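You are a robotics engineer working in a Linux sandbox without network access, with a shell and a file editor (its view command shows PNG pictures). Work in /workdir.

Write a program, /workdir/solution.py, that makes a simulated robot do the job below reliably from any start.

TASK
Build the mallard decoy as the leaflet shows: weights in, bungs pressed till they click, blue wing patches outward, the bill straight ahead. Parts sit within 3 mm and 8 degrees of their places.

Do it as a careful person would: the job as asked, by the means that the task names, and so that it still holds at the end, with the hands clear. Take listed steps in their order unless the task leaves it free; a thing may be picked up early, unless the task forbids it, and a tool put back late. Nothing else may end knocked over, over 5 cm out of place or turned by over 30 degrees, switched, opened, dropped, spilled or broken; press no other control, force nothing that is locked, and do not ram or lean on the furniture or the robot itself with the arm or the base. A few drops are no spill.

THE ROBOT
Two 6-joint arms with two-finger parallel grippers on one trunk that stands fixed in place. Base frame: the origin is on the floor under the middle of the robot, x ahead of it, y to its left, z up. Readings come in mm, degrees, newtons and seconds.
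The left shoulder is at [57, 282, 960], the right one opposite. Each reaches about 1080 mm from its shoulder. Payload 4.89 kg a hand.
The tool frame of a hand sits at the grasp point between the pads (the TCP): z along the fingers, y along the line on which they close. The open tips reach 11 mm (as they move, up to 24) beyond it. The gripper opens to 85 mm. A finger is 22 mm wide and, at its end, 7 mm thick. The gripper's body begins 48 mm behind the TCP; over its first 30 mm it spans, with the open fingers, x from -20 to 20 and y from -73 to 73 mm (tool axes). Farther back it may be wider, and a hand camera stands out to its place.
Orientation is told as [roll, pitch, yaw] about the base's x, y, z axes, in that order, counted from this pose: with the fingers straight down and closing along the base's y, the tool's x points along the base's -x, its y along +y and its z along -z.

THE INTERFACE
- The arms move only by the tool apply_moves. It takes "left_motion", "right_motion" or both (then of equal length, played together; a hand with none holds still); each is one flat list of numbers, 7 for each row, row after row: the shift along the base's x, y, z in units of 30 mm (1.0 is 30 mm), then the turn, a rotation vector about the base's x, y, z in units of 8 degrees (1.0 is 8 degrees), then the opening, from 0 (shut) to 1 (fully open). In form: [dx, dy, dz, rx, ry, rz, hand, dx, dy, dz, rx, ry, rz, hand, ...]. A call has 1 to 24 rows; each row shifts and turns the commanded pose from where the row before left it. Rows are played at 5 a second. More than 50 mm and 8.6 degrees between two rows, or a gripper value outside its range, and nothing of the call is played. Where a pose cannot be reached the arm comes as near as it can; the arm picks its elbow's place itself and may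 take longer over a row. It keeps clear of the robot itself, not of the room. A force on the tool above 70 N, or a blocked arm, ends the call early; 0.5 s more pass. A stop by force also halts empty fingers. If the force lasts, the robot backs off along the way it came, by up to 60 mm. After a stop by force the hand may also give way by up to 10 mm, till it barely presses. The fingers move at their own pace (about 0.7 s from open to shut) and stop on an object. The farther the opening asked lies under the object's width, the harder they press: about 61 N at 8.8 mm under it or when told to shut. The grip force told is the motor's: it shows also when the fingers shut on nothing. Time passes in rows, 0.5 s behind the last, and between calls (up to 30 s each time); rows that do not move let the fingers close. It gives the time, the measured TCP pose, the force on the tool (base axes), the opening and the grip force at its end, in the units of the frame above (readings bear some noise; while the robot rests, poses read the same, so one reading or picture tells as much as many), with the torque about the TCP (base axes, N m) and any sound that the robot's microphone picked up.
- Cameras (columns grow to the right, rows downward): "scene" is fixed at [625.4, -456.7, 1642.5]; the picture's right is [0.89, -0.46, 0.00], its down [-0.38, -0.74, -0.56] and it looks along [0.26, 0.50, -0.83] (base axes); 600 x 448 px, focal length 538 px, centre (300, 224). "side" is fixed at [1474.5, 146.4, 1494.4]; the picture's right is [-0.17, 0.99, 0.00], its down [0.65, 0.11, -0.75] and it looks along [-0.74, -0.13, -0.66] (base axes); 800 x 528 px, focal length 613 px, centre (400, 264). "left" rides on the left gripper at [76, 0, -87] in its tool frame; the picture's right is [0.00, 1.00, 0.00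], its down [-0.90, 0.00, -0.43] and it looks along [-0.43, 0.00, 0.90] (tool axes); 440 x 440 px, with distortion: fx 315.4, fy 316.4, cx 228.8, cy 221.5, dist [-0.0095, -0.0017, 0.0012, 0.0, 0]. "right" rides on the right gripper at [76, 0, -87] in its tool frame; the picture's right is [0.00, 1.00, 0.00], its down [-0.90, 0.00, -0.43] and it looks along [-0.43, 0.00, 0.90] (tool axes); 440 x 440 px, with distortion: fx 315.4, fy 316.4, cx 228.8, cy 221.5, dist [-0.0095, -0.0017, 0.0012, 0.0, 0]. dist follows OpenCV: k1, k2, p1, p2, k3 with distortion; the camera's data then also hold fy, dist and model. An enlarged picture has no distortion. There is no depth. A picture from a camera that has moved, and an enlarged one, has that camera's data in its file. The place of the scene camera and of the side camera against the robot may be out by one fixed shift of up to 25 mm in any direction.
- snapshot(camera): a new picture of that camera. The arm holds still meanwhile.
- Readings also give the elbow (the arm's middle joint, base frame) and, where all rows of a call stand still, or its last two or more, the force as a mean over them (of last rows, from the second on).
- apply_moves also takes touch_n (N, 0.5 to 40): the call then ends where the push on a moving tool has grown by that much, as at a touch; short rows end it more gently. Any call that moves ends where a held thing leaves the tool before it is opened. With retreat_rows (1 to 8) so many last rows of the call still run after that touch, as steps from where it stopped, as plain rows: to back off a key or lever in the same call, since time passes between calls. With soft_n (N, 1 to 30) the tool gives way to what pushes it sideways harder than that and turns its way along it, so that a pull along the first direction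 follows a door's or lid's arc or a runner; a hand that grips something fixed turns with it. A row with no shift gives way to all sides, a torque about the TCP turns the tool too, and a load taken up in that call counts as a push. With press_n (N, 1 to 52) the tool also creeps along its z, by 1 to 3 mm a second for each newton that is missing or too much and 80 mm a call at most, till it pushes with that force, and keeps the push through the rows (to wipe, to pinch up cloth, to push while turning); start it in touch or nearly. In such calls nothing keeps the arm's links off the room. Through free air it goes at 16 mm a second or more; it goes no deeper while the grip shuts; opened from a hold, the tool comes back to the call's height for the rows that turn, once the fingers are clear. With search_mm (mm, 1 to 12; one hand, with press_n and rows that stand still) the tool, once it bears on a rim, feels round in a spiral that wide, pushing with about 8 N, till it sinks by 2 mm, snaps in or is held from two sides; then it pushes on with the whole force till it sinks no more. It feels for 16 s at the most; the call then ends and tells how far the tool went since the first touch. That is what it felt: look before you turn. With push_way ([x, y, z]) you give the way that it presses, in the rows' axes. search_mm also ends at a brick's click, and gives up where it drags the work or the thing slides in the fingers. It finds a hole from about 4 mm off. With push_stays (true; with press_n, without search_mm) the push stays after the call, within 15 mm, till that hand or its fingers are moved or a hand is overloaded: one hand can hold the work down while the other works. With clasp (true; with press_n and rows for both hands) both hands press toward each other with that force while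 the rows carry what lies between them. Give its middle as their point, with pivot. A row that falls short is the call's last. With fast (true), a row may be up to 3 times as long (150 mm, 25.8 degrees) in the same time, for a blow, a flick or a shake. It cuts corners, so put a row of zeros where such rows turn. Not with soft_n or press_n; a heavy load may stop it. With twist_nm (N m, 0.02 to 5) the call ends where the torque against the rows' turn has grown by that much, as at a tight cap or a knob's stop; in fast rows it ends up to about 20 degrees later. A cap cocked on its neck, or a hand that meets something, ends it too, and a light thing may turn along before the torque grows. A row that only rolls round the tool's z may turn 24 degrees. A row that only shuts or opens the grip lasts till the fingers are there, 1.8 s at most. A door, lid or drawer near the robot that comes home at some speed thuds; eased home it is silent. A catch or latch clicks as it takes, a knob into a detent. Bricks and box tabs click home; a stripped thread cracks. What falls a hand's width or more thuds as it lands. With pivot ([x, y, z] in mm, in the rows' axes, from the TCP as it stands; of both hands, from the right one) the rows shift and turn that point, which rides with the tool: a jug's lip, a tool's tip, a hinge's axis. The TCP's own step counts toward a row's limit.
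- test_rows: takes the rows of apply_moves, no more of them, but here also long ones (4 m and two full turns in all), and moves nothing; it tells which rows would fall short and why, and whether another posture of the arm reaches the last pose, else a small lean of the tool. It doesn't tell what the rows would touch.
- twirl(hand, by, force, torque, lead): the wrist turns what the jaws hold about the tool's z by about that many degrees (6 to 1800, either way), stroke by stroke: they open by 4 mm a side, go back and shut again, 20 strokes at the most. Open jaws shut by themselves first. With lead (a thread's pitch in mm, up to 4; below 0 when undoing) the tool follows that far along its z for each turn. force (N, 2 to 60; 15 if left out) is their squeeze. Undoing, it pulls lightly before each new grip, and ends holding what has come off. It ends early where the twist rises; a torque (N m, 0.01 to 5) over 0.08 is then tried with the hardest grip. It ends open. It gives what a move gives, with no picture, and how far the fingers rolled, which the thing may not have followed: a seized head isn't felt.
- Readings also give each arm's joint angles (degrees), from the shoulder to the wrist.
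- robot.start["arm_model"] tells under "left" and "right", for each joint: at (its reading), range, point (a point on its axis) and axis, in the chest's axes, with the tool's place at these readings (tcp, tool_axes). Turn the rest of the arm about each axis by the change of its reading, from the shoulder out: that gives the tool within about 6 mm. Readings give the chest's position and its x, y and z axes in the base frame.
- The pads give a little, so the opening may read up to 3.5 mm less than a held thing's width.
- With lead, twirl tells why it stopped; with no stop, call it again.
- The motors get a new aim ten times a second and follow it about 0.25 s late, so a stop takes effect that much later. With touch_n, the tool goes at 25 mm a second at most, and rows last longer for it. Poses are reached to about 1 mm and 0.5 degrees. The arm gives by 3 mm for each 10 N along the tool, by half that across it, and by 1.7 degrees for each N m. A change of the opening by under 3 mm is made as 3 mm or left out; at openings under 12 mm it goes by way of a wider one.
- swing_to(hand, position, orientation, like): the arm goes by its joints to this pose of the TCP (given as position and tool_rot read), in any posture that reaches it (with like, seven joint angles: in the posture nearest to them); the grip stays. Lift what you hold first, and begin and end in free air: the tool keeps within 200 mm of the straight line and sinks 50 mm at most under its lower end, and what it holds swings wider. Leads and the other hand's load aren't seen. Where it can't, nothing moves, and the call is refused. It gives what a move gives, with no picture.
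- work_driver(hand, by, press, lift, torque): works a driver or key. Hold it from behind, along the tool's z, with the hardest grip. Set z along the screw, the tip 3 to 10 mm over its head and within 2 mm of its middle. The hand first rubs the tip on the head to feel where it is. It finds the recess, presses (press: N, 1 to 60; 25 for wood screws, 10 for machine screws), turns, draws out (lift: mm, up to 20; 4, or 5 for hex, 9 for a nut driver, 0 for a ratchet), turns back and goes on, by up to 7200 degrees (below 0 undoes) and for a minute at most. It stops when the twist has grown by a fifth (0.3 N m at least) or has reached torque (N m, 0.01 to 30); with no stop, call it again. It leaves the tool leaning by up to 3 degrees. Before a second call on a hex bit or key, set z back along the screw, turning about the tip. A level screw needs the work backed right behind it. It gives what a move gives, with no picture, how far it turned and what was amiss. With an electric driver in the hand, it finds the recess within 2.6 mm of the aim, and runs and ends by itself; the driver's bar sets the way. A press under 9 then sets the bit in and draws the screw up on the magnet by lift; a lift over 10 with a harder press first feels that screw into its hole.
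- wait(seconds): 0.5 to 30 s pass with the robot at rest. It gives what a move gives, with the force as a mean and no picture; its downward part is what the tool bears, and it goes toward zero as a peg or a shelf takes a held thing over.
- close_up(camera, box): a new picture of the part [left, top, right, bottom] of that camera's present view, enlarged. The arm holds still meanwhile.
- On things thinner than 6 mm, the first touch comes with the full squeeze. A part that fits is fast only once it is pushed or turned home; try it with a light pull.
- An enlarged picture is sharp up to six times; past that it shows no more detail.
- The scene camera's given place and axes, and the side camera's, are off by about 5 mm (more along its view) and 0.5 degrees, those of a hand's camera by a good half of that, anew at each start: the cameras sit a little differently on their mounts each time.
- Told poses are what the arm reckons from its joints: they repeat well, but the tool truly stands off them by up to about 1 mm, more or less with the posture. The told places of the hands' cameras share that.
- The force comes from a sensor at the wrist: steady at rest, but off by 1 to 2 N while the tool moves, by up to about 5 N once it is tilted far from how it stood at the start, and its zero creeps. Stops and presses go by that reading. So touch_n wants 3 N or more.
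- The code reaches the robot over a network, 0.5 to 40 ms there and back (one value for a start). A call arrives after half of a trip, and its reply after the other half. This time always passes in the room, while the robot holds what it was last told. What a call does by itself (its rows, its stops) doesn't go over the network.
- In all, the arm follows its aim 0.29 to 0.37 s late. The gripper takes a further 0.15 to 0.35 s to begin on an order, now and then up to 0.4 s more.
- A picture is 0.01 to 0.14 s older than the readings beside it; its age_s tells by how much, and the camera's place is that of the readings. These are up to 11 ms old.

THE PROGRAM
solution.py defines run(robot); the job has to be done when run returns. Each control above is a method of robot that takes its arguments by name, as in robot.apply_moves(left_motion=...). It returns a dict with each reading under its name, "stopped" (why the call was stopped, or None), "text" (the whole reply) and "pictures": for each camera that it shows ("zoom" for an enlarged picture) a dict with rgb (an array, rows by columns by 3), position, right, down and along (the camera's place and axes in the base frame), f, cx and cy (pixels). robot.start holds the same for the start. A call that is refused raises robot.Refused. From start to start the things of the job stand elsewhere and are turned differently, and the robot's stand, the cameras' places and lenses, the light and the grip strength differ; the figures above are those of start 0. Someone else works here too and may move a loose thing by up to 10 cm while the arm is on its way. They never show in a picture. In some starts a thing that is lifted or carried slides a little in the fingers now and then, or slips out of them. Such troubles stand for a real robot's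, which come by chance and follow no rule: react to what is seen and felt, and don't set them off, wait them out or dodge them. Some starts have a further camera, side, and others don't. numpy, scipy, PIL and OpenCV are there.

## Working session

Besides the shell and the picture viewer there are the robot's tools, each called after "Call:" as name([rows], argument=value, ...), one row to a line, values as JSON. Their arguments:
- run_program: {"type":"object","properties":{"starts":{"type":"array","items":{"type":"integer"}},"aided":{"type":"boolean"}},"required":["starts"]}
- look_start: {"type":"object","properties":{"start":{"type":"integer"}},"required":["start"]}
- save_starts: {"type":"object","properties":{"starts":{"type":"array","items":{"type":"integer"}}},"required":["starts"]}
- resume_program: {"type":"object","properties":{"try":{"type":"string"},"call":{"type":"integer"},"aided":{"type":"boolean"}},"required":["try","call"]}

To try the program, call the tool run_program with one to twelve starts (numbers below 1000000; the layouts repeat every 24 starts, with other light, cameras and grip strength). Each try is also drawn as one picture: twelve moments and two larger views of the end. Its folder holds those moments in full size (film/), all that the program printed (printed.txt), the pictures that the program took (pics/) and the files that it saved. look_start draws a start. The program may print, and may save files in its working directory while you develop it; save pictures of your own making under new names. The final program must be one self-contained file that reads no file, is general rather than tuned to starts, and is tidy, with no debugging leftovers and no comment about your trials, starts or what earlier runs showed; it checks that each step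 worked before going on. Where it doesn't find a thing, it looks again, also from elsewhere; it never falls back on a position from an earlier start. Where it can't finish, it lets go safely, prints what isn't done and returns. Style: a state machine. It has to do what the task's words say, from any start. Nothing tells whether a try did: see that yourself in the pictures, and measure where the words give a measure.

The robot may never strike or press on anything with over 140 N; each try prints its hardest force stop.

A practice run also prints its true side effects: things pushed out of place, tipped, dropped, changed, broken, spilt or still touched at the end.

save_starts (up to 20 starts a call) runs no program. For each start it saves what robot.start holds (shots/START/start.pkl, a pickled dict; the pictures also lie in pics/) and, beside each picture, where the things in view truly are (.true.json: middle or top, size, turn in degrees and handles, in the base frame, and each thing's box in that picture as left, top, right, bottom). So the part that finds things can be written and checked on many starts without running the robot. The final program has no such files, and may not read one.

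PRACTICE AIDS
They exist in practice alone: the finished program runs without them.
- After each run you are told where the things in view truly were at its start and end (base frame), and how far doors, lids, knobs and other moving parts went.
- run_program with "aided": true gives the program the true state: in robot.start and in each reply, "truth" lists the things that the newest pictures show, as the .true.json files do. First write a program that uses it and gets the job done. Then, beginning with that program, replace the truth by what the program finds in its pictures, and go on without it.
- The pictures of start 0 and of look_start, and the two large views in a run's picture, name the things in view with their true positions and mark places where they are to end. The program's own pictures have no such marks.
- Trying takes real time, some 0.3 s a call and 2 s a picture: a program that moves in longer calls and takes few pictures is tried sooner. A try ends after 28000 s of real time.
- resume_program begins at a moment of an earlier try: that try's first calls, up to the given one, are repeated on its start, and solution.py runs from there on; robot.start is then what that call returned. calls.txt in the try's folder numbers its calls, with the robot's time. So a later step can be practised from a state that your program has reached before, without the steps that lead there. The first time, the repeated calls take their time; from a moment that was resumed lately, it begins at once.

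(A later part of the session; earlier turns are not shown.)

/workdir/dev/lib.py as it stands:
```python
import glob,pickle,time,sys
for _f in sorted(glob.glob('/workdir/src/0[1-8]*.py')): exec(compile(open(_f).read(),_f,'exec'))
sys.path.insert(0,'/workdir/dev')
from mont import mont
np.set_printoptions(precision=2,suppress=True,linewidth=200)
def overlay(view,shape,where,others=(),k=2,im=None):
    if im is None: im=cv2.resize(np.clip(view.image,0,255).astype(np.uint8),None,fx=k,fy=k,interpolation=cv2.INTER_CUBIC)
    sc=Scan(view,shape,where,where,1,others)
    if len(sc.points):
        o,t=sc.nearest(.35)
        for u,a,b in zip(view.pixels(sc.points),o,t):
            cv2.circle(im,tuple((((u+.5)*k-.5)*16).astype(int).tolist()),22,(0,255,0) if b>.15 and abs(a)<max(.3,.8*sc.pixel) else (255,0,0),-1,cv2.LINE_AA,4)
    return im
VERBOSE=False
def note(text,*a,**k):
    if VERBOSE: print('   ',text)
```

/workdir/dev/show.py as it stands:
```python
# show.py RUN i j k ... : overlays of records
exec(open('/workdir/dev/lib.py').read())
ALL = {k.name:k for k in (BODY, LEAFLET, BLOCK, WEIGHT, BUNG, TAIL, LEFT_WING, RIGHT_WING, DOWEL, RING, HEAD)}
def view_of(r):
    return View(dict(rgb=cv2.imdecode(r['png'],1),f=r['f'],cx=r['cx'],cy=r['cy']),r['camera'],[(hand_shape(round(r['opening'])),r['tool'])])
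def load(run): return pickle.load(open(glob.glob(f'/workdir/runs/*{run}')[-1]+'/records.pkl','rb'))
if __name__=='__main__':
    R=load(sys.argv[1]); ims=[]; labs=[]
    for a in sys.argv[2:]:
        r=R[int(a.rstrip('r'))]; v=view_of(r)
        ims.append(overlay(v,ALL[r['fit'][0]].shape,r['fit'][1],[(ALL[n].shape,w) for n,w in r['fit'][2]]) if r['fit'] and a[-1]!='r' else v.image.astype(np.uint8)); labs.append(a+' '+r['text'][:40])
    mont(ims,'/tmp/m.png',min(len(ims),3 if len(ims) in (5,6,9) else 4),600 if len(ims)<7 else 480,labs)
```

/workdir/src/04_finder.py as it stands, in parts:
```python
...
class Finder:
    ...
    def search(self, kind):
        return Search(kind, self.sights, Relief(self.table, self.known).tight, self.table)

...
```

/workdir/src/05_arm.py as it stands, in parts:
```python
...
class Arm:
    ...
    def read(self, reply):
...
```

Call:
run_program(starts=[6,7,8,9,10,11,12,13,14,15,16,17], aided=true)

```text
start 6: the program ran to its end; ended at 897 s after 413 calls; force stops 0; side effects: none; picture: runs/018_start6/film.png
truly, at the start (base frame, mm): decoy body middle [906.0, 92.0, 775.0], turned 92.0 degrees; ballast weight middle [753.0, 366.0, 755.0], turned -61.0 degrees; left wing middle [713.0, -280.0, 754.0], turned 80.0 degrees; ballast weight middle [830.0, 326.0, 755.0], turned 23.0 degrees; right wing middle [809.0, -283.0, 754.0], turned -83.0 degrees; decoy tail middle [730.0, 94.0, 756.0], turned 60.0 degrees; neck dowel middle [778.0, -132.0, 771.0], turned -83.0 degrees; neck ring middle [665.0, 299.0, 744.0], turned 151.0 degrees; decoy head middle [947.0, -214.0, 772.0], turned -21.0 degrees; wooden bung middle [786.0, 235.0, 749.0], turned -67.0 degrees; wooden bung middle [951.0, 283.0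, 749.0], turned 92.0 degrees; dowel block middle [778.0, -132.0, 750.0], turned -83.0 degrees
truly, at the end (base frame, mm): decoy body middle [906.0, 92.0, 775.0], turned 92.0 degrees; ballast weight middle [936.0, 109.0, 775.0], turned 117.0 degrees; left wing middle [876.0, 80.0, 814.0], turned 92.0 degrees; ballast weight middle [874.0, 107.0, 775.0], turned 132.0 degrees; right wing middle [937.0, 82.0, 814.0], turned 92.0 degrees; decoy tail middle [910.0, -19.0, 816.0], turned 92.0 degrees; neck dowel middle [903.0, 179.0, 804.0], turned 136.0 degrees; neck ring middle [903.0, 179.0, 805.0], turned 72.0 degrees; decoy head middle [902.0, 209.0, 842.0], turned 92.0 degrees; wooden bung middle [874.0, 107.0, 802.0], turned 2.0 degrees; wooden bung middle [936.0, 109.0, 802.0], turned 85.0 degrees
The decoy is built.
 CALIBRATE SURVEY |weight: FETCH GRASP <slip> RECOVER SURVEY PEER EXAMINE ok ok SURVEY PEER |bung: ok ok |tail: ok |left: ok |right: FETCH GRASP <slip> RECOVER SURVEY EXAMINE pick SET_DOWN ok |dowel: pick <slip> <thud> RECOVER SURVEY EXAMINE pick SET_DOWN ok |ring: ok |head: pick SET_DOWN ok INSPECT FINISH

start 7: the program ran to its end; ended at 544 s after 279 calls; force stops 0; side effects: none; picture: runs/018_start7/film.png
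truly, at the start (base frame, mm): decoy body middle [867.0, 93.0, 775.0], turned -89.0 degrees; ballast weight middle [689.0, 209.0, 755.0], turned 5.0 degrees; left wing middle [722.0, -186.0, 754.0], turned 142.0 degrees; ballast weight middle [760.0, 72.0, 755.0], turned -179.0 degrees; right wing middle [763.0, -337.0, 754.0], turned 59.0 degrees; decoy tail middle [998.0, 28.0, 756.0], turned -44.0 degrees; neck dowel middle [699.0, -35.0, 771.0], turned -120.0 degrees; neck ring middle [903.0, 329.0, 744.0], turned 15.0 degrees; decoy head middle [975.0, -111.0, 772.0], turned -148.0 degrees; wooden bung middle [887.0, 459.0, 749.0], turned 146.0 degrees; wooden bung middle [793.0, 338.0, 749.0], turned 36.0 degrees; dowel block middle [699.0, -35.0, 750.0], turned -120.0 degrees
truly, at the end (base frame, mm): decoy body middle [866.0, 93.0, 775.0], turned -89.0 degrees; ballast weight middle [897.0, 78.0, 775.0], turned 27.0 degrees; left wing middle [897.0, 105.0, 814.0], turned -90.0 degrees; ballast weight middle [836.0, 77.0, 775.0], turned -174.0 degrees; right wing middle [835.0, 105.0, 814.0], turned -89.0 degrees; decoy tail middle [865.0, 205.0, 816.0], turned -90.0 degrees; neck dowel middle [867.0, 6.0, 804.0], turned -150.0 degrees; neck ring middle [868.0, 6.0, 805.0], turned 140.0 degrees; decoy head middle [868.0, -24.0, 842.0], turned -89.0 degrees; wooden bung middle [835.0, 77.0, 802.0], turned -2.0 degrees; wooden bung middle [897.0, 78.0, 802.0], turned 25.0 degrees
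The decoy is built.
 CALIBRATE SURVEY |weight: ok ok |bung: ok PRESS CHECK ok PRESS CHECK |tail: FETCH EXAMINE ok |left: ok |right: ok |dowel: ok |ring: ok |head: ok INSPECT FINISH

start 8: the program ran to its end; ended at 526 s after 264 calls; force stops 0; side effects: none; picture: runs/018_start8/film.png
truly, at the start (base frame, mm): decoy body middle [858.0, 80.0, 775.0], turned 81.0 degrees; ballast weight middle [1006.0, 439.0, 755.0], turned -142.0 degrees; left wing middle [755.0, -332.0, 754.0], turned 45.0 degrees; ballast weight middle [844.0, 263.0, 755.0], turned 12.0 degrees; right wing middle [763.0, -166.0, 754.0], turned -139.0 degrees; decoy tail middle [746.0, 309.0, 756.0], turned -147.0 degrees; neck dowel middle [694.0, -23.0, 771.0], turned -87.0 degrees; neck ring middle [708.0, 56.0, 744.0], turned 110.0 degrees; decoy head middle [938.0, -142.0, 772.0], turned -33.0 degrees; wooden bung middle [874.0, 450.0, 749.0], turned -44.0 degrees; wooden bung middle [1001.0, 164.0, 749.0], turned -69.0 degrees; dowel block middle [694.0, -23.0, 750.0], turned -87.0 degrees
truly, at the end (base frame, mm): decoy body middle [858.0, 80.0, 775.0], turned 81.0 degrees; ballast weight middle [891.0, 90.0, 775.0], turned -110.0 degrees; left wing middle [826.0, 73.0, 814.0], turned 81.0 degrees; ballast weight middle [831.0, 100.0, 775.0], turned 47.0 degrees; right wing middle [887.0, 63.0, 814.0], turned 81.0 degrees; decoy tail middle [840.0, -31.0, 816.0], turned 81.0 degrees; neck dowel middle [872.0, 166.0, 804.0], turned 110.0 degrees; neck ring middle [872.0, 167.0, 805.0], turned -97.0 degrees; decoy head middle [878.0, 195.0, 842.0], turned 81.0 degrees; wooden bung middle [830.0, 100.0, 802.0], turned 125.0 degrees; wooden bung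 middle [891.0, 90.0, 801.0], turned -108.0 degrees
The decoy is built.
 CALIBRATE SURVEY |weight: ok ok |bung: ok ok PRESS CHECK |tail: ok |left: ok |right: ok |dowel: ok |ring: ok |head: pick SET_DOWN ok INSPECT FINISH

start 9: the program ran to its end; ended at 466 s after 238 calls; force stops 0; side effects: none; picture: runs/018_start9/film.png
truly, at the start (base frame, mm): decoy body middle [850.0, -76.0, 775.0], turned 81.0 degrees; ballast weight middle [640.0, 52.0, 755.0], turned -110.0 degrees; left wing middle [722.0, -396.0, 754.0], turned 92.0 degrees; ballast weight middle [972.0, 170.0, 755.0], turned 4.0 degrees; right wing middle [800.0, -399.0, 754.0], turned -104.0 degrees; decoy tail middle [741.0, 241.0, 756.0], turned 168.0 degrees; neck dowel middle [696.0, -216.0, 771.0], turned -104.0 degrees; neck ring middle [869.0, 178.0, 744.0], turned 140.0 degrees; decoy head middle [683.0, -73.0, 772.0], turned -165.0 degrees; wooden bung middle [681.0, 144.0, 749.0], turned 176.0 degrees; wooden bung middle [933.0, 244.0, 749.0], turned 14.0 degrees; dowel block middle [696.0, -216.0, 750.0], turned -104.0 degrees
truly, at the end (base frame, mm): decoy body middle [850.0, -75.0, 775.0], turned 81.0 degrees; ballast weight middle [821.0, -55.0, 775.0], turned -49.0 degrees; left wing middle [818.0, -82.0, 814.0], turned 82.0 degrees; ballast weight middle [883.0, -65.0, 775.0], turned -11.0 degrees; right wing middle [879.0, -90.0, 814.0], turned 81.0 degrees; decoy tail middle [833.0, -185.0, 816.0], turned 81.0 degrees; neck dowel middle [863.0, 11.0, 804.0], turned -84.0 degrees; neck ring middle [863.0, 12.0, 805.0], turned 43.0 degrees; decoy head middle [867.0, 41.0, 842.0], turned 82.0 degrees; wooden bung middle [821.0, -55.0, 802.0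], turned -165.0 degrees; wooden bung middle [883.0, -64.0, 802.0], turned 23.0 degrees
The decoy is built.
 CALIBRATE SURVEY |weight: ok ok |bung: ok ok |tail: ok |left: ok |right: ok |dowel: ok |ring: ok |head: ok INSPECT FINISH

start 10: the program ran to its end; ended at 578 s after 289 calls; force stops 0; side effects: none; picture: runs/018_start10/film.png
truly, at the start (base frame, mm): decoy body middle [921.0, 4.0, 775.0], turned 89.0 degrees; ballast weight middle [689.0, 231.0, 755.0], turned -167.0 degrees; left wing middle [803.0, -349.0, 754.0], turned 25.0 degrees; ballast weight middle [745.0, 422.0, 755.0], turned -124.0 degrees; right wing middle [798.0, -203.0, 754.0], turned -90.0 degrees; decoy tail middle [918.0, 268.0, 756.0], turned 101.0 degrees; neck dowel middle [718.0, -93.0, 771.0], turned -96.0 degrees; neck ring middle [665.0, 59.0, 744.0], turned 60.0 degrees; decoy head middle [768.0, 75.0, 772.0], turned 153.0 degrees; wooden bung middle [704.0, 187.0, 749.0], turned 52.0 degrees; wooden bung middle [882.0, 422.0, 749.0], turned -159.0 degrees; dowel block middle [718.0, -93.0, 750.0], turned -96.0 degrees
truly, at the end (base frame, mm): decoy body middle [921.0, 5.0, 775.0], turned 89.0 degrees; ballast weight middle [952.0, 20.0, 775.0], turned 91.0 degrees; left wing middle [890.0, -6.0, 814.0], turned 90.0 degrees; ballast weight middle [891.0, 21.0, 775.0], turned 173.0 degrees; right wing middle [952.0, -7.0, 814.0], turned 89.0 degrees; decoy tail middle [920.0, -107.0, 816.0], turned 90.0 degrees; neck dowel middle [923.0, 92.0, 804.0], turned -151.0 degrees; neck ring middle [923.0, 92.0, 805.0], turned 55.0 degrees; decoy head middle [922.0, 121.0, 842.0], turned 90.0 degrees; wooden bung middle [890.0, 21.0, 802.0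], turned 20.0 degrees; wooden bung middle [952.0, 20.0, 802.0], turned -160.0 degrees
The decoy is built.
 CALIBRATE SURVEY |weight: ok ok |bung: ok ok |tail: FETCH EXAMINE SURVEY EXAMINE pick SET_DOWN ok |left: ok |right: ok |dowel: ok |ring: ok |head: ok INSPECT FINISH

start 11: the program ran to its end; ended at 561 s after 300 calls; force stops 0; side effects: none; picture: runs/018_start11/film.png
truly, at the start (base frame, mm): decoy body middle [852.0, 62.0, 775.0], turned 4.0 degrees; ballast weight middle [946.0, 269.0, 755.0], turned -135.0 degrees; left wing middle [700.0, -240.0, 754.0], turned -35.0 degrees; ballast weight middle [720.0, 346.0, 755.0], turned 5.0 degrees; right wing middle [919.0, -248.0, 754.0], turned -83.0 degrees; decoy tail middle [904.0, 406.0, 756.0], turned 88.0 degrees; neck dowel middle [719.0, -74.0, 771.0], turned -105.0 degrees; neck ring middle [800.0, 354.0, 744.0], turned 33.0 degrees; decoy head middle [989.0, -98.0, 772.0], turned 77.0 degrees; wooden bung middle [782.0, 462.0, 749.0], turned -29.0 degrees; wooden bung middle [776.0, 269.0, 749.0], turned 82.0 degrees; dowel block middle [719.0, -74.0, 750.0], turned -105.0 degrees
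truly, at the end (base frame, mm): decoy body middle [877.0, 60.0, 775.0], turned 0.0 degrees; ballast weight middle [893.0, 29.0, 775.0], turned -124.0 degrees; left wing middle [865.0, 91.0, 814.0], turned 0.0 degrees; ballast weight middle [893.0, 92.0, 775.0], turned 8.0 degrees; right wing middle [866.0, 29.0, 814.0], turned 0.0 degrees; decoy tail middle [765.0, 59.0, 816.0], turned 1.0 degrees; neck dowel middle [964.0, 61.0, 804.0], turned -151.0 degrees; neck ring middle [964.0, 61.0, 805.0], turned -51.0 degrees; decoy head middle [994.0, 61.0, 842.0], turned 0.0 degrees; wooden bung middle [892.0, 29.0, 802.0], turned -14.0 degrees; wooden bung middle [892.0, 92.0, 802.0], turned -79.0 degrees
The decoy is built.
 CALIBRATE SURVEY |weight: ok ok |bung: ok ok |tail: ok |left: ok |right: ok |dowel: ok PRESS CHECK |ring: pick ALIGN SEAT CARRY SET_DOWN pick ALIGN SEEK_BODY CARRY ALIGN SEAT CARRY put |head: ok INSPECT FINISH

start 12: the program ran to its end; ended at 840 s after 399 calls; force stops 0; side effects: none; picture: runs/018_start12/film.png
truly, at the start (base frame, mm): decoy body middle [915.0, 104.0, 775.0], turned -114.0 degrees; ballast weight middle [647.0, 108.0, 755.0], turned 0.0 degrees; left wing middle [675.0, -298.0, 754.0], turned 129.0 degrees; ballast weight middle [709.0, 256.0, 755.0], turned 48.0 degrees; right wing middle [832.0, -298.0, 754.0], turned 86.0 degrees; decoy tail middle [716.0, 102.0, 756.0], turned -152.0 degrees; neck dowel middle [686.0, -31.0, 771.0], turned -87.0 degrees; neck ring middle [917.0, 368.0, 744.0], turned -6.0 degrees; decoy head middle [989.0, -152.0, 772.0], turned -3.0 degrees; wooden bung middle [796.0, 335.0, 749.0], turned 93.0 degrees; wooden bung middle [669.0, 318.0, 749.0],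 turned -56.0 degrees; dowel block middle [686.0, -31.0, 750.0], turned -87.0 degrees
truly, at the end (base frame, mm): decoy body middle [915.0, 104.0, 775.0], turned -114.0 degrees; ballast weight middle [880.0, 103.0, 775.0], turned 34.0 degrees; left wing middle [948.0, 101.0, 814.0], turned -115.0 degrees; ballast weight middle [936.0, 77.0, 775.0], turned 77.0 degrees; right wing middle [891.0, 128.0, 814.0], turned -114.0 degrees; decoy tail middle [961.0, 206.0, 816.0], turned -114.0 degrees; neck dowel middle [879.0, 24.0, 804.0], turned -55.0 degrees; neck ring middle [879.0, 24.0, 805.0], turned -75.0 degrees; decoy head middle [867.0, -3.0, 842.0], turned -114.0 degrees; wooden bung middle [936.0, 77.0, 802.0], turned 68.0 degrees; wooden bung middle [880.0, 102.0, 802.0], turned 174.0 degrees
The decoy is built.
 CALIBRATE SURVEY |weight: ok ok |bung: ok ok |tail: pick ALIGN CARRY put |left: ok |right: ok |dowel: ok |ring: pick <slip> RECOVER SURVEY EXAMINE ok |head: FETCH GRASP <slip> RECOVER SURVEY EXAMINE SURVEY EXAMINE SURVEY EXAMINE pick SET_DOWN ok INSPECT FINISH

start 13: the program ran to its end; ended at 475 s after 247 calls; force stops 0; side effects: none; picture: runs/018_start13/film.png
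truly, at the start (base frame, mm): decoy body middle [936.0, 62.0, 775.0], turned -104.0 degrees; ballast weight middle [731.0, 426.0, 755.0], turned 73.0 degrees; left wing middle [703.0, -84.0, 754.0], turned -171.0 degrees; ballast weight middle [760.0, 296.0, 755.0], turned -159.0 degrees; right wing middle [745.0, -341.0, 754.0], turned 18.0 degrees; decoy tail middle [888.0, 348.0, 756.0], turned -177.0 degrees; neck dowel middle [743.0, 20.0, 771.0], turned -109.0 degrees; neck ring middle [701.0, 358.0, 744.0], turned -44.0 degrees; decoy head middle [860.0, -211.0, 772.0], turned -55.0 degrees; wooden bung middle [895.0, 279.0, 749.0], turned -47.0 degrees; wooden bung middle [683.0, 295.0, 749.0], turned -162.0 degrees; dowel block middle [743.0, 20.0, 750.0], turned -109.0 degrees
truly, at the end (base frame, mm): decoy body middle [935.0, 62.0, 775.0], turned -103.0 degrees; ballast weight middle [901.0, 55.0, 775.0], turned 22.0 degrees; left wing middle [968.0, 66.0, 814.0], turned -103.0 degrees; ballast weight middle [962.0, 40.0, 775.0], turned 93.0 degrees; right wing middle [908.0, 80.0, 814.0], turned -103.0 degrees; decoy tail middle [961.0, 172.0, 816.0], turned -103.0 degrees; neck dowel middle [915.0, -23.0, 804.0], turned 17.0 degrees; neck ring middle [914.0, -23.0, 805.0], turned 168.0 degrees; decoy head middle [908.0, -53.0, 842.0], turned -104.0 degrees; wooden bung middle [962.0, 40.0, 802.0], turned 13.0 degrees; wooden bung middle [901.0, 54.0, 802.0], turned -147.0 degrees
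The decoy is built.
 CALIBRATE SURVEY |weight: ok ok |bung: ok ok |tail: ok |left: ok |right: ok |dowel: ok PRESS CHECK |ring: ok |head: ok INSPECT FINISH

start 14: the program ran to its end; ended at 546 s after 278 calls; force stops 0; side effects: none; picture: runs/018_start14/film.png
truly, at the start (base frame, mm): decoy body middle [827.0, 32.0, 775.0], turned -168.0 degrees; ballast weight middle [801.0, 413.0, 755.0], turned 14.0 degrees; left wing middle [744.0, -418.0, 754.0], turned 16.0 degrees; ballast weight middle [1015.0, 166.0, 755.0], turned 150.0 degrees; right wing middle [892.0, -391.0, 754.0], turned 137.0 degrees; decoy tail middle [787.0, 292.0, 756.0], turned -65.0 degrees; neck dowel middle [841.0, -254.0, 771.0], turned -66.0 degrees; neck ring middle [893.0, 271.0, 744.0], turned -17.0 degrees; decoy head middle [971.0, -236.0, 772.0], turned -52.0 degrees; wooden bung middle [1020.0, 102.0, 749.0], turned -175.0 degrees; wooden bung middle [712.0, 234.0, 749.0], turned -25.0 degrees
truly, at the end (base frame, mm): decoy body middle [827.0, 32.0, 775.0], turned -168.0 degrees; ballast weight middle [819.0, -1.0, 775.0], turned -14.0 degrees; left wing middle [845.0, 4.0, 814.0], turned -168.0 degrees; ballast weight middle [805.0, 59.0, 775.0], turned -178.0 degrees; right wing middle [832.0, 66.0, 814.0], turned -168.0 degrees; decoy tail middle [937.0, 55.0, 816.0], turned -168.0 degrees; neck dowel middle [742.0, 14.0, 804.0], turned -121.0 degrees; neck ring middle [742.0, 15.0, 806.0], turned -75.0 degrees; decoy head middle [712.0, 8.0, 842.0], turned -169.0 degrees; wooden bung middle [806.0, 59.0, 802.0], turned -91.0 degrees; wooden bung middle [818.0, -1.0, 802.0], turned 132.0 degrees
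The decoy is built.
 CALIBRATE SURVEY |weight: FETCH GRASP <slip> RECOVER SURVEY PEER EXAMINE pick ALIGN CARRY put ok |bung: ok ok |tail: ok |left: ok |right: ok |dowel: ok |ring: ok |head: ok INSPECT FINISH

start 15: the program ran to its end; ended at 600 s after 296 calls; force stops 0; side effects: none; picture: runs/018_start15/film.png
truly, at the start (base frame, mm): decoy body middle [928.0, 102.0, 775.0], turned 104.0 degrees; ballast weight middle [1085.0, 237.0, 755.0], turned -3.0 degrees; left wing middle [759.0, -291.0, 754.0], turned -138.0 degrees; ballast weight middle [794.0, 245.0, 755.0], turned -160.0 degrees; right wing middle [921.0, -124.0, 754.0], turned 159.0 degrees; decoy tail middle [950.0, 331.0, 756.0], turned -92.0 degrees; neck dowel middle [750.0, -134.0, 771.0], turned -66.0 degrees; neck ring middle [732.0, 356.0, 744.0], turned -152.0 degrees; decoy head middle [902.0, -222.0, 772.0], turned 10.0 degrees; wooden bung middle [768.0, 120.0, 749.0], turned -2.0 degrees; wooden bung middle [723.0, -36.0, 749.0], turned -77.0 degrees
truly, at the end (base frame, mm): decoy body middle [928.0, 102.0, 775.0], turned 104.0 degrees; ballast weight middle [954.0, 125.0, 775.0], turned 43.0 degrees; left wing middle [901.0, 84.0, 814.0], turned 104.0 degrees; ballast weight middle [894.0, 110.0, 775.0], turned -146.0 degrees; right wing middle [961.0, 98.0, 814.0], turned 104.0 degrees; decoy tail middle [956.0, -6.0, 816.0], turned 105.0 degrees; neck dowel middle [906.0, 187.0, 804.0], turned -16.0 degrees; neck ring middle [906.0, 187.0, 805.0], turned 172.0 degrees; decoy head middle [899.0, 216.0, 842.0], turned 104.0 degrees; wooden bung middle [894.0, 110.0, 802.0], turned 120.0 degrees; wooden bung middle [954.0, 125.0, 802.0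], turned -45.0 degrees
The decoy is built.
 CALIBRATE SURVEY |weight: ok ok SURVEY PEER |bung: ok ok |tail: pick SET_DOWN ok |left: pick SET_DOWN ok |right: ok |dowel: ok |ring: ok |head: pick SET_DOWN ok INSPECT FINISH

start 16: the program ran to its end; ended at 523 s after 258 calls; force stops 0; side effects: none; picture: runs/018_start16/film.png
truly, at the start (base frame, mm): decoy body middle [916.0, -97.0, 775.0], turned -98.0 degrees; ballast weight middle [774.0, 162.0, 755.0], turned 92.0 degrees; left wing middle [686.0, -326.0, 754.0], turned 70.0 degrees; ballast weight middle [746.0, -51.0, 755.0], turned -141.0 degrees; right wing middle [851.0, -331.0, 754.0], turned 135.0 degrees; decoy tail middle [988.0, 231.0, 756.0], turned -155.0 degrees; neck dowel middle [693.0, -162.0, 771.0], turned -102.0 degrees; neck ring middle [777.0, 229.0, 744.0], turned 152.0 degrees; decoy head middle [954.0, -331.0, 772.0], turned 87.0 degrees; wooden bung middle [691.0, -49.0, 749.0], turned -92.0 degrees; wooden bung middle [699.0, 95.0, 749.0], turned -66.0 degrees; dowel block middle [693.0, -162.0, 750.0], turned -102.0 degrees
truly, at the end (base frame, mm): decoy body middle [916.0, -97.0, 775.0], turned -98.0 degrees; ballast weight middle [944.0, -117.0, 775.0], turned 92.0 degrees; left wing middle [949.0, -91.0, 814.0], turned -98.0 degrees; ballast weight middle [883.0, -108.0, 775.0], turned -122.0 degrees; right wing middle [886.0, -81.0, 814.0], turned -98.0 degrees; decoy tail middle [932.0, 14.0, 816.0], turned -98.0 degrees; neck dowel middle [904.0, -183.0, 804.0], turned 112.0 degrees; neck ring middle [904.0, -184.0, 805.0], turned 28.0 degrees; decoy head middle [900.0, -212.0, 842.0], turned -98.0 degrees; wooden bung middle [883.0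, -108.0, 802.0], turned 16.0 degrees; wooden bung middle [945.0, -117.0, 802.0], turned -42.0 degrees
The decoy is built.
 CALIBRATE SURVEY |weight: ok ok |bung: ok ok |tail: pick SET_DOWN FETCH EXAMINE ok |left: ok |right: ok |dowel: ok |ring: ok |head: ok INSPECT FINISH

start 17: the program ran to its end; ended at 1111 s after 475 calls; force stops 0; side effects: none; picture: runs/018_start17/film.png
truly, at the start (base frame, mm): decoy body middle [885.0, -31.0, 775.0], turned -69.0 degrees; ballast weight middle [728.0, -96.0, 755.0], turned 174.0 degrees; left wing middle [705.0, -368.0, 754.0], turned -73.0 degrees; ballast weight middle [740.0, 248.0, 755.0], turned -149.0 degrees; right wing middle [934.0, -270.0, 754.0], turned 94.0 degrees; decoy tail middle [863.0, 322.0, 756.0], turned -19.0 degrees; neck dowel middle [700.0, -204.0, 771.0], turned -105.0 degrees; neck ring middle [876.0, 244.0, 744.0], turned 24.0 degrees; decoy head middle [1057.0, -271.0, 772.0], turned 52.0 degrees; wooden bung middle [735.0, 173.0, 749.0], turned -139.0 degrees; wooden bung middle [676.0, 141.0, 749.0], turned 120.0 degrees; dowel block middle [700.0, -204.0, 750.0], turned -105.0 degrees
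truly, at the end (base frame, mm): decoy body middle [885.0, -32.0, 775.0], turned -69.0 degrees; ballast weight middle [919.0, -35.0, 775.0], turned -146.0 degrees; left wing middle [705.0, -368.0, 754.0], turned -73.0 degrees; ballast weight middle [862.0, -57.0, 775.0], turned 157.0 degrees; right wing middle [934.0, -270.0, 754.0], turned 94.0 degrees; decoy tail middle [863.0, 322.0, 756.0], turned -19.0 degrees; neck dowel middle [700.0, -204.0, 771.0], turned -105.0 degrees; neck ring middle [876.0, 244.0, 744.0], turned 24.0 degrees; decoy head middle [1057.0, -271.0, 772.0], turned 52.0 degrees; wooden bung middle [735.0, 173.0, 749.0], turned -139.0 degrees; wooden bung middle [676.0, 141.0, 749.0], turned 120.0 degrees
Not done: bung, bung, tail, left wing, right wing, dowel, ring, head
 CALIBRATE SURVEY |weight: ok ok EXAMINE SURVEY EXAMINE SURVEY EXAMINE EXAMINE SURVEY EXAMINE SURVEY EXAMINE SURVEY EXAMINE EXAMINE SURVEY EXAMINE SURVEY EXAMINE SURVEY EXAMINE GIVE_UP
```

```bash
cd /workdir && grep -E 'found|TRUTH|examined|^== (SURVEY|EXAM)' runs/018_start17/log.txt | cut -c1-200 | head -50; grep -n 'examine ' runs/018_start17/log.txt | head -8
```

```text
== SURVEY weight   [call 16 t 13.2 cpu 5]
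    body found q 0.89 support 0.92 n 1080 at [884.93 -31.63 739.3    0.    -0.   -69.13] from [884.95 -32.   739.76   0.     0.   -69.22]
    found dowel block q 0.87 s 8451 at [ 699.98 -203.56  749.3 ] tilt 0 True
    found head q 0.81 s 10430 at [1057.35 -271.37  771.15] tilt 0 True
    found left wing q 0.75 s 9393 at [ 704.94 -368.85  752.67] tilt 0 True
    found right wing q 0.64 s 7467 at [ 934.35 -269.33  752.67] tilt 0 True
    found tail q 0.88 s 6508 at [862.47 321.54 754.8 ] tilt 0 True
    found ring q 0.75 s 2507 at [874.78 244.45 743.8 ] tilt 0 True
    found weight q 0.58 s 618 at [727.11 -95.31 754.3 ] tilt 0 True
    found bung q 0.36 s 605 at [734.9  172.73 748.8 ] tilt 0 True
    found weight q 0.55 s 533 at [739.26 247.61 754.3 ] tilt 0 True
    body found q 0.87 support 0.90 n 2448 at [884.97 -31.64 739.38   0.     0.   -69.1 ] from [884.61 -30.93 739.3    0.     0.   -69.23]
    found dowel block q 0.87 s 14784 at [ 699.99 -203.54  749.3 ] tilt 0 True
    found bung q 0.35 s 527 at [1179.77  458.82  753.86] tilt 127 True
    TRUTH body d0 t0/0 | dowel block d1 t0/0 | dowel d1 t0/0 | head d1 t0/0 | left wing d2 t0/0 | right wing d2 t0/0 | tail d1 t0/0 | ring d1 t0/0 | weight d1 t0/0 | bung d0 t0/0 | weight d1 t0/0 | bu
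== EXAMINE bung   [call 93 t 187.4 cpu 32]
    examined: 0.25
== SURVEY bung   [call 104 t 208.7 cpu 33]
    body found q 0.92 support 0.91 n 1074 at [884.93 -31.9  739.23   0.     0.   -69.18] from [885.36 -32.48 739.3    0.     0.   -68.88]
    found dowel block q 0.88 s 8767 at [ 698.84 -204.05  749.3 ] tilt 0 True
    body found q 0.88 support 0.91 n 2405 at [884.95 -31.83 739.32   0.     0.   -69.17] from [885.   -31.75 739.3    0.     0.   -68.82]
    found dowel block q 0.89 s 15393 at [ 699.68 -203.63  749.3 ] tilt 0 True
    found bung q 0.30 s 1048 at [736.83 173.04 750.  ] tilt 8 True
    found bung q 0.40 s 609 at [1177.44  460.51  754.03] tilt 127 True
    TRUTH body d1 t0/0 | dowel block d1 t0/0 | dowel d1 t0/0 | head d1 t0/0 | left wing d2 t0/0 | right wing d2 t0/0 | tail d1 t0/0 | ring d1 t0/0 | bung d2 t0/8 | bung d528 t0/127 | weight d1 t0/0 | 
== EXAMINE bung   [call 143 t 295.4 cpu 52]
    examined: 0.00
== SURVEY bung   [call 152 t 319.9 cpu 53]
    body found q 0.86 support 0.90 n 1377 at [884.93 -31.7  739.25   0.     0.   -69.08] from [884.69 -30.78 739.3    0.     0.   -69.9 ]
    found dowel block q 0.88 s 6050 at [ 699.02 -203.32  749.3 ] tilt 0 True
    body found q 0.88 support 0.91 n 2450 at [884.84 -31.7  739.32   0.     0.   -69.12] from [884.99 -33.02 739.3    0.     0.   -69.44]
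    found dowel block q 0.90 s 14997 at [ 699.99 -203.71  749.3 ] tilt 0 True
    found bung q 0.32 s 1113 at [736.59 173.15 749.9 ] tilt 7 True
    found bung q 0.36 s 568 at [1178.42  454.16  753.59] tilt 126 True
    TRUTH body d1 t0/0 | dowel block d1 t0/0 | dowel d1 t0/0 | head d1 t0/0 | left wing d2 t0/0 | right wing d2 t0/0 | tail d1 t0/0 | ring d1 t0/0 | bung d2 t0/7 | bung d525 t0/126 | weight d1 t0/0 | 
== EXAMINE bung   [call 191 t 402.5 cpu 71]
    examined: 0.98 n 1142 at [734.77 172.57 749.35] tilt 0
    TRUTH bung d1 t0/0
== EXAMINE bung   [call 200 t 425.8 cpu 73]
    examined: 0.00
== SURVEY bung   [call 210 t 443.9 cpu 74]
    body found q 0.89 support 0.92 n 1029 at [884.91 -31.8  739.3    0.     0.   -69.1 ] from [885.52 -32.2  739.3    0.     0.   -68.39]
    found dowel block q 0.90 s 9240 at [ 700.45 -203.44  749.3 ] tilt 0 True
    found head q 0.75 s 12521 at [1058.19 -272.54  766.63] tilt 164 True
    found left wing q 0.78 s 9678 at [ 705.27 -368.82  755.04] tilt 4 True
    found right wing q 0.60 s 6729 at [ 933.92 -269.18  754.41] tilt 2 True
    found tail q 0.87 s 6431 at [862.14 321.1  754.8 ] tilt 0 True
    found ring q 0.73 s 3030 at [875.37 244.3  745.58] tilt 176 True
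    found bung q 0.32 s 558 at [736.9  173.07 749.93] tilt 7 True
    body found q 0.92 support 0.91 n 2405 at [884.87 -31.76 739.33   0.     0.   -69.1 ] from [885.83 -32.15 739.3    0.     0.   -68.75]
102:    #33 examine wide
103:    #34 examine close
104:    #35 examine wide
105:    #36 examine close
106:    #37 examine wide
107:    #38 examine close
136:    #55 examine wide
137:    #56 examine close
```

```bash
cd /workdir && awk '/== FETCH ring/{f=1} /== FETCH head/{f=0} f' runs/018_start11/log.txt | grep -v '^    load [36]' | cut -c1-220 | head -120
```

```text
== FETCH ring   [call 207 t 377.1 cpu 41]
    #80 fetch: 0.95 n 448 [ 0.1   0.66  0.36  0.02 -0.02  0.  ]
== GRASP ring   [call 210 t 384.9 cpu 41]
    at grasp: off [-0.53 -0.09 -0.07 -0.13  0.42 -0.21] force [-0.2 -0.2  0.2] None
    shut: 40.5 of 40.7 force [-0.1  0.2 -0.3] [-0.72 -0.   -0.01  0.24  0.21 -0.31]
== CARRY ring   [call 213 t 392.2 cpu 41]
    load 0.5: 0.93 n 354 [ 0.53 -0.07  0.16 -0.25  0.1   0.16]
    #81 load
    carry Errand.SEAT cost 0.5
== ALIGN ring   [call 216 t 399.3 cpu 42]
    load 0.5: 0.76 n 287 [ 0.09 -0.02 -0.13 -0.24 -0.29  0.13]
    #82 load
    #83 body 4: 0.67 n 221 [ 0.23  0.19 -0.84  0.   -0.   -0.24] z 739.0
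    align off 30.97 0.64
    load 0.5: 0.93 n 329 [ 0.03  0.02 -0.05  0.08  0.27 -0.05]
    #84 load
    #85 body 1: 0.84 n 129 [ 0.12 -0.14  0.21 -0.   -0.    0.19] z 739.2
    align off 0.52 0.23
== SEAT ring   [call 219 t 401.5 cpu 43]
    over: [ -0.12   0.31  30.94   0.22   0.12 -30.25]
    seat: stopped in row 4 (left hand): the force on the tool changed by as much as was asked; the commanded pose now lies on the row's line, as far along as the tool got height 27.14 want 0.0 F [0.8 0.9 0. ]
    press 12: F [ 0.7  0.2 -0.1] z 836.0 above floor inf None
    load 0.5: 0.45 n 235 [-0.59 -0.04 -0.25  0.19  0.9  -0.17]
    #86 load
    seated at [ -1.42   1.13   4.28   2.14   6.05 -30.24]
== CARRY ring   [call 225 t 410.5 cpu 43]
    load 0.5: 0.33 n 342 [-0.62 -0.   -0.37 -0.    0.28  0.03]
    #87 load
    carry Errand.SET_DOWN cost 8.2
== SET_DOWN ring   [call 226 t 410.5 cpu 44]
    load 0.5: 0.95 n 387 [-0.01 -0.    0.02 -0.04 -0.03  0.15]
    #88 load
    set down: stopped in row 6 (left hand): the force on the tool changed by as much as was asked; the commanded pose now lies on the row's line, as far along as the tool got [ 730.08  179.59  740.04   -0.36   -0.53 -150
== PLAN ring   [call 233 t 424.2 cpu 44]
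    plan left Errand.SEAT cost 1.2 part [730.08 179.59 739.63   0.     0.    59.92] grip [ -3.47   0.    25.68   0.   -15.     0.  ]
== FETCH ring   [call 233 t 424.2 cpu 44]
    #89 fetch: 0.96 n 448 [ 0.03  0.28  0.23  0.01 -0.01  0.  ]
== GRASP ring   [call 236 t 433.5 cpu 45]
    at grasp: off [ 0.65  0.08 -0.23  0.09 -0.09 -0.08] force [-0.7  0.4  0.2] None
    shut: 40.7 of 40.7 force [-0.8  0.4  0.1] [ 0.63  0.08 -0.32  0.09 -0.09 -0.08]
== CARRY ring   [call 239 t 440.6 cpu 45]
    load 0.5: 0.94 n 371 [ 0.21  0.05  0.29 -0.01 -0.01 -0.  ]
    #90 load
    carry Errand.SEAT cost 0.5
== ALIGN ring   [call 241 t 445.5 cpu 45]
    load 0.5: 0.73 n 295 [ 0.03 -0.01 -0.05  0.02 -0.2  -0.04]
    #91 load
    #92 body 4: 0.27 n 238 [ 3.25 -1.35  0.51 -0.    0.   -0.05] z 739.7
== SEEK_BODY ring   [call 242 t 445.5 cpu 46]
    look around [np.float64(24.2)]
    #93 seek
    #94 seek
    #95 seek
    body found q 0.67 support 0.76 n 1493 at [865.79  62.18 739.89   0.     0.     0.89] from [864.82  62.87 739.63   0.     0.     0.46]
== CARRY ring   [call 248 t 460.0 cpu 48]
    load 0.5: 0.92 n 370 [-0.02  0.01  0.07 -0.04  0.28 -0.08]
    #96 load
    carry Errand.SEAT cost 1.1
== ALIGN ring   [call 251 t 467.9 cpu 48]
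    load 0.5: 0.78 n 295 [-0.02  0.   -0.03 -0.16 -0.35  0.19]
    #97 load
    #98 body 4: 0.64 n 226 [ 0.37  0.08 -0.45  0.   -0.   -0.53] z 739.4
    align off 30.53 0.48
    load 0.5: 0.89 n 342 [ 0.05 -0.02 -0.04  0.14  0.18 -0.01]
    #99 load
    #100 body 1: 0.80 n 128 [-0.13 -0.17 -0.12 -0.    0.    0.12] z 739.3
    align off 0.25 0.72
== SEAT ring   [call 254 t 470.1 cpu 49]
    over: [  0.05   0.27  30.83   0.01   0.1  -29.93]
    seat: stopped in row 5 (left hand): the force on the tool changed by as much as was asked; the commanded pose now lies on the row's line, as far along as the tool got height 26.13 want 0.0 F [-0.1  0.8 -0.3]
    press 12: F [-2.9  2.  10.1] z 846.5 above floor inf None
    load 0.5: 0.27 n 321 [-0.98  0.14 -0.6   0.16  0.72 -0.02]
    #101 load
    seated at [ -1.45   0.57  20.39   1.47  10.25 -28.84]
== CARRY ring   [call 260 t 478.8 cpu 49]
    load 0.5: 0.30 n 340 [ 0.87 -0.13  0.39 -0.07 -1.01  0.03]
    #102 load
    carry Errand.SEAT cost 1.1
== ALIGN ring   [call 262 t 480.9 cpu 50]
    load 0.5: 0.80 n 274 [-0.02 -0.03 -0.01  0.24 -0.17 -0.09]
    #103 load
    #104 body 4: 0.64 n 231 [11.55 -2.02 -0.42  0.   -0.   -0.15] z 738.9
    align off 29.09 0.08
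    load 0.5: 0.82 n 328 [ 0.05  0.03  0.01 -0.09  0.24  0.06]
    #105 load
    #106 body 1: 0.73 n 117 [-0.03 -0.38  0.06 -0.    0.    0.01] z 739.0
    align off 1.11 0.33
== SEAT ring   [call 265 t 483.1 cpu 51]
    over: [ -0.08   0.03  31.04   0.01  -0.2  -15.06]
    seat: stopped in row 4 (left hand): the force on the tool changed by as much as was asked; the commanded pose now lies on the row's line, as far along as the tool got height 27.04 want 0.0 F [ 0.   0.9 -0.3]
    press 12: F [-0.2 -0.1 -0.2] z 830.4 above floor inf None
    load 0.5: 0.94 n 239 [-0.06  0.02 -0.07  0.03  1.19 -0.04]
    #107 load
    seated at [ -0.49   0.11   1.3    0.1    0.87 -15.01]
== CHECK ring   [call 272 t 493.6 cpu 51]
    #108 body 1.5: 0.84 n 241 [-0.13 -0.01  0.47  0.   -0.   -0.12] z 739.4
    #109 seated: 0.88 n 324 [-0.4   0.18  0.71 -0.12 -0.11  0.  ]
== PLAN ring   [call 273 t 493.6 cpu 52]
== PLAN ring   [call 273 t 493.6 cpu 52]
    plan right Errand.SEAT cost 9.2 part [ 982.37 -126.63  739.59    0.      0.     77.16] grip [  5.55  -0.01  43.6    0.   -45.     0.  ]
```

```bash
cd /workdir && cat > dev/seats.py <<'E'
import sys,glob,re
kind=sys.argv[1]
for f in sorted(sum([glob.glob(f'runs/{p}*/log.txt')+[g for g in glob.glob(f'runs/{p}*/printed.txt') if not glob.glob(g.replace('printed','log'))] for p in sys.argv[2:]],[])):
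    L=open(f).read().split('\n'); i=0
    while i<len(L):
        if L[i].startswith('== SEAT '+kind) :
            out=[]; i+=1
            while not L[i].startswith('=='):
                l=L[i].strip()
                if l.startswith('over'): out.append('o'+' '.join(l[7:-1].split()[:2]+l[7:-1].split()[3:5]))
                elif l.startswith('seat:'): out.append(('T' if 'stopped' in l else '-')+re.search(r'height (\S+)',l)[1])
                elif l.startswith('press'): out.append('p'+re.sub(r'\s+',' ',re.search(r'(\d+): F (\[.*?\])',l)[0]).replace(': F ',''))
                elif l.startswith('seated at'): out.append('=> '+' '.join(l[11:-1].split()[:5]))
                elif l.startswith('search'): out.append('SEARCH')
                elif 'snap' in l: out.append('snap')
                i+=1
            print(f.split('/')[1],' | '.join(out),L[i].split()[1])
        else: i+=1
E
for k in ring dowel head; do echo $k; python3 dev/seats.py $k 016 017 018; done; python3 dev/show.py 018_start11 84 86 87 101 102 107
```

```text
ring
016_start3 o0.38 -0.08 0.13 0.13 | -0.26 | => 0.51 0.33 0.46 0.06 -0. CHECK
017_start0 o0.74 -0.46 -0.33 -0.31 | -0.89 | => 0.46 -0.19 0.66 -0.45 -0.24 CHECK
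017_start1 o0.29 0.02 -0.01 0.15 | T0.13 | => 0.38 0.56 0.25 -0.11 -0.03 CHECK
017_start2 o-0.11 -0.21 -0.06 0.23 | -0.08 | => -0.08 0.07 0.13 0.02 -0.07 CHECK
017_start4 o0.31 -0.43 -0.09 0.1 | T1.33 | p12[-1.6 -1.3 11.3] | => 0.47 -1.15 1.47 -0.08 -0.29 CHECK
017_start5 o-0.19 -0.27 -0.12 0.19 | T0.97 | => -0.31 0.19 0.73 -0.01 -0.03 CHECK
018_start10 o-0.25 -0.09 0.11 0. | -0.10 | => 0.05 -0.22 0.17 -0.05 -0.05 CHECK
018_start11 o-0.12 0.31 0.22 0.12 | T27.14 | p12[ 0.7 0.2 -0.1] | => -1.42 1.13 4.28 2.14 6.05 CARRY
018_start11 o0.05 0.27 0.01 0.1 | T26.13 | p12[-2.9 2. 10.1] | => -1.45 0.57 20.39 1.47 10.25 CARRY
018_start11 o-0.08 0.03 0.01 -0.2 | T27.04 | p12[-0.2 -0.1 -0.2] | => -0.49 0.11 1.3 0.1 0.87 CHECK
018_start12 o-0.14 -0.56 0.03 0.09 | --0.31 | => 0.16 -0.35 -0.1 0.06 0.14 CHECK
018_start13 o0.22 -0.32 0.09 -0.05 | -0.09 | => 0.19 -0.53 0.35 0.09 -0.07 CHECK
018_start14 o0.39 -0.09 0.15 0.04 | T0.24 | => -0.42 -0.25 0.29 -0.07 -0.01 CHECK
018_start15 o0.51 -0.09 0.07 0.15 | -0.17 | => 0.15 -0.24 0.27 -0.03 -0.11 CHECK
018_start16 o0.04 0.3 0.11 -0.33 | --0.18 | => -0.12 0.38 -0.1 0.06 -0.02 CHECK
018_start6 o0.23 0.03 0.4 -0.13 | -0.57 | => -0.07 -0.33 0.38 -0.05 0.21 CHECK
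018_start7 o-0.73 0.39 -0.15 -0.01 | -0.56 | => -0.27 0.28 0.53 0.15 -0.33 CHECK
018_start8 o0.88 -0.65 -0.31 -0.07 | T0.57 | => 0.47 -0.58 0.38 -0.07 -0.22 CHECK
018_start9 o0.41 -0.04 -0.06 -0.1 | --0.10 | => 0.12 0.03 -0.01 0.08 -0.16 CHECK
dowel
016_start3 o0.09 0.09 -0.06 0.01 | T-2.16 | p12[-0.3 -1.3 12.2] | p24[-4.1 0.5 24.3] | p32[-2.7 -0.2 28.5] | p32[-3.2 -0.7 29.3] | => -0.45 0.51 -15.26 0.87 -0.07 CHECK
017_start0 o0.2 0.4 -0.14 -0.24 | T-2.15 | p12[ 0.7 1.8 11.2] | p24[-2.1 0.5 22.5] | p32[ 1.6 1.2 25.8] | p32[-1.1 0.8 29.1] | => 0.05 -0.29 -23.05 -0.27 -0.41 CHECK
017_start1 o-0.42 -0.19 0.26 0.33 | T-2.39 | p12[-1.9 -0.2 12.2] | p24[-1.7 -0.9 23.3] | p32[-0.5 -0.4 27.6] | p32[-0.6 -0.3 28. ] | => 0.03 0.69 -18.46 1.47 0.38 CHECK
017_start2 o-0.38 0.3 0.26 0.12 | T-1.88 | p12[-1.8 -1.3 10.9] | p24[-0.3 -1.1 20.3] | p32[-0.2 -0.9 24.5] | p32[-3.2 -1.2 28.9] | => 0.49 0.35 -22.77 0.52 -0.21 CHECK
017_start4 o-0.57 0.25 -0. 0.15 | T-1.97 | p12[ 0.7 -1.1 11.1] | p24[-0.2 -0.5 20.7] | p32[-2. -2. 22.5] | p32[ 0.1 -0.6 29.4] | => 0.15 1.04 -25.06 0.24 -0.34 CHECK
017_start5 o-0.13 0.08 -0.11 -0.36 | T-1.81 | p12[-1. -1.7 11.1] | p24[-0.9 -0.9 21. ] | p32[-0.2 -2. 23.2] | p32[-0.5 -0.9 27.3] | => 0.3 0.72 -24. -0.08 -0.79 CHECK
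018_start10 o-0.7 0.88 0.09 0.54 | T-5.14 | p12[-2. 0.9 12.3] | p24[-2.4 -0.2 13.8] | p32[-2.7 0.1 28.4] | => -0.57 -0.58 -24.41 -0.72 -0.47 CHECK
018_start11 o-0.4 -0.22 -0.12 0.11 | T-1.70 | p12[-1.3 1.5 12.6] | p24[-0.4 0.7 22.4] | p32[ 0.2 0.1 27.6] | p32[ 1.2 -1.4 26.8] | => 0.77 -0.22 -18.09 0.46 -0.36 CHECK
018_start12 o0.57 -0.25 -0.52 -0.07 | T-2.46 | p12[-0.3 1.9 11.2] | p24[-1.3 1.6 19.3] | p32[-3.9 1.5 29.1] | => 0.17 0.77 -22.95 0.03 -0.46 CHECK
018_start13 o0.13 -0.61 -0.39 -0.09 | T-4.54 | p12[ 2.5 0.1 10.1] | p24[-0.9 -0.7 12.4] | p32[ 0.5 0.6 28.7] | => -0.14 0.17 -23.43 0.2 -0.33 CHECK
018_start14 o-0.45 -0.39 0.07 -0.09 | T-2.80 | p12[-1. -0.9 10.8] | p24[-1.3 -1.2 17.5] | p32[-1.1 -1.2 28.5] | => -0.7 0.03 -24.1 0. 0.45 CHECK
018_start15 o-0.06 -0.48 -0.13 -0.08 | T-2.56 | p12[-1.2 0.9 10.1] | p24[-0.8 0.9 20. ] | p32[-1.2 0.4 23.7] | => -0.4 -0.31 -22.76 -0.23 0.02 CHECK
018_start16 o0.67 -0.51 0.6 -0.17 | T-3.77 | p12[-0.6 0.9 12.2] | p24[-0.5 -0.6 16.8] | p32[-2.4 -1.8 28.1] | => 0.23 0.87 -24.57 0.74 0.33 CHECK
018_start6 o-0.23 -0.08 -0.1 0.35 | T-3.07 | p12[ 0.1 -0.4 10.7] | p24[-0.4 -0.6 17.4] | p32[-2.8 0.4 27.8] | => -0.61 -0.61 -23.17 -0.36 -0.03 CHECK
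018_start7 o0.02 0.2 0.05 -0.16 | T-2.47 | p12[-1.2 -1.3 11. ] | p24[-0.2 -0.4 19.6] | p32[-2.1 0.8 28.4] | => 0.63 1.02 -22.86 0.36 -0.7 CHECK
018_start8 o-0.74 0.12 -0.25 0.54 | T-1.91 | p12[ 0.2 -0.9 11. ] | p24[-1.1 0.1 18.9] | p32[-1.9 0. 28.6] | => -0.27 -0.35 -22.1 -0.54 -0.18 CHECK
018_start9 o-0.29 0.22 0.33 -0.22 | T-3.76 | p12[-0.2 0.2 12. ] | p24[ 0.3 0.1 15.1] | p32[ 0.2 0. 28.3] | => -0.11 -1.09 -24.96 -0.41 -0.78 CHECK
head
016_start3 o0.51 0.48 0.08 -0.03 | -10.22 | p12[-0.6 0.4 11.6] | => 0.34 0.52 10.03 0.17 0.81 CHECK
017_start0 o0.12 -0.15 -0.07 0.06 | -8.71 | => -0.29 0. 8.71 -0.04 0.52 CHECK
017_start1 o0.09 0.14 -0.05 0.05 | -8.80 | => -0.01 -0.02 8.87 -0.05 -0.08 CHECK
017_start2 o-0.18 0.19 0.09 -0.22 | -8.99 | => 0.21 0.29 9.02 0.09 -0.49 CHECK
017_start4 o0.78 -0.21 -0.23 -0.57 | -9.68 | => 0.52 0.58 9.76 -0.18 -0.25 CHECK
017_start5 o0.45 0. -0.07 0.03 | T10.39 | p12[ 0.3 -2.6 11.9] | => 0.39 0.25 10.61 -0.19 0.07 CHECK
018_start10 o-0.06 0.33 0.03 0.33 | -9.86 | => 0.37 -0.13 9.83 -0.27 0.11 CHECK
018_start11 o-0.24 0.34 0.01 -0.11 | T9.43 | => 2.46 0.49 8.84 0.3 -5.05 CHECK
018_start12 o-0.13 0.24 0.24 -0.14 | T9.46 | => -0.45 0.47 9.66 0.33 -0.32 CHECK
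018_start13 o0.24 0.44 -0.24 0.13 | -9.52 | => 0.36 0.21 9.51 0.01 0.12 CHECK
018_start14 o0.13 0.12 -0.03 -0.07 | T9.39 | => 0.2 0.16 9.42 0.07 -0.01 CHECK
018_start15 o-0.16 -0.31 0.05 -0.12 | -8.14 | => -0.06 -0.32 8.47 0.06 -0.22 CHECK
018_start16 o-0.42 0.21 -0.13 0.27 | -9.56 | => 0.26 0.45 9.62 0.04 0.13 CHECK
018_start6 o-0.08 -0.04 0.28 0.27 | -8.55 | => -0.62 -0.36 8.79 0.14 0.42 CHECK
018_start7 o-0.36 -0.54 -0.05 0.03 | -8.77 | => -0.2 -0.11 8.88 0.08 -0.03 CHECK
018_start8 o-0.28 -1.02 0.38 -0.14 | -8.40 | => -0.45 -1.24 8.47 0.24 -0. CHECK
018_start9 o0.85 0.19 0.47 0.31 | -9.47 | => 0.43 0.09 9.55 0.46 0.24 CHECK
```

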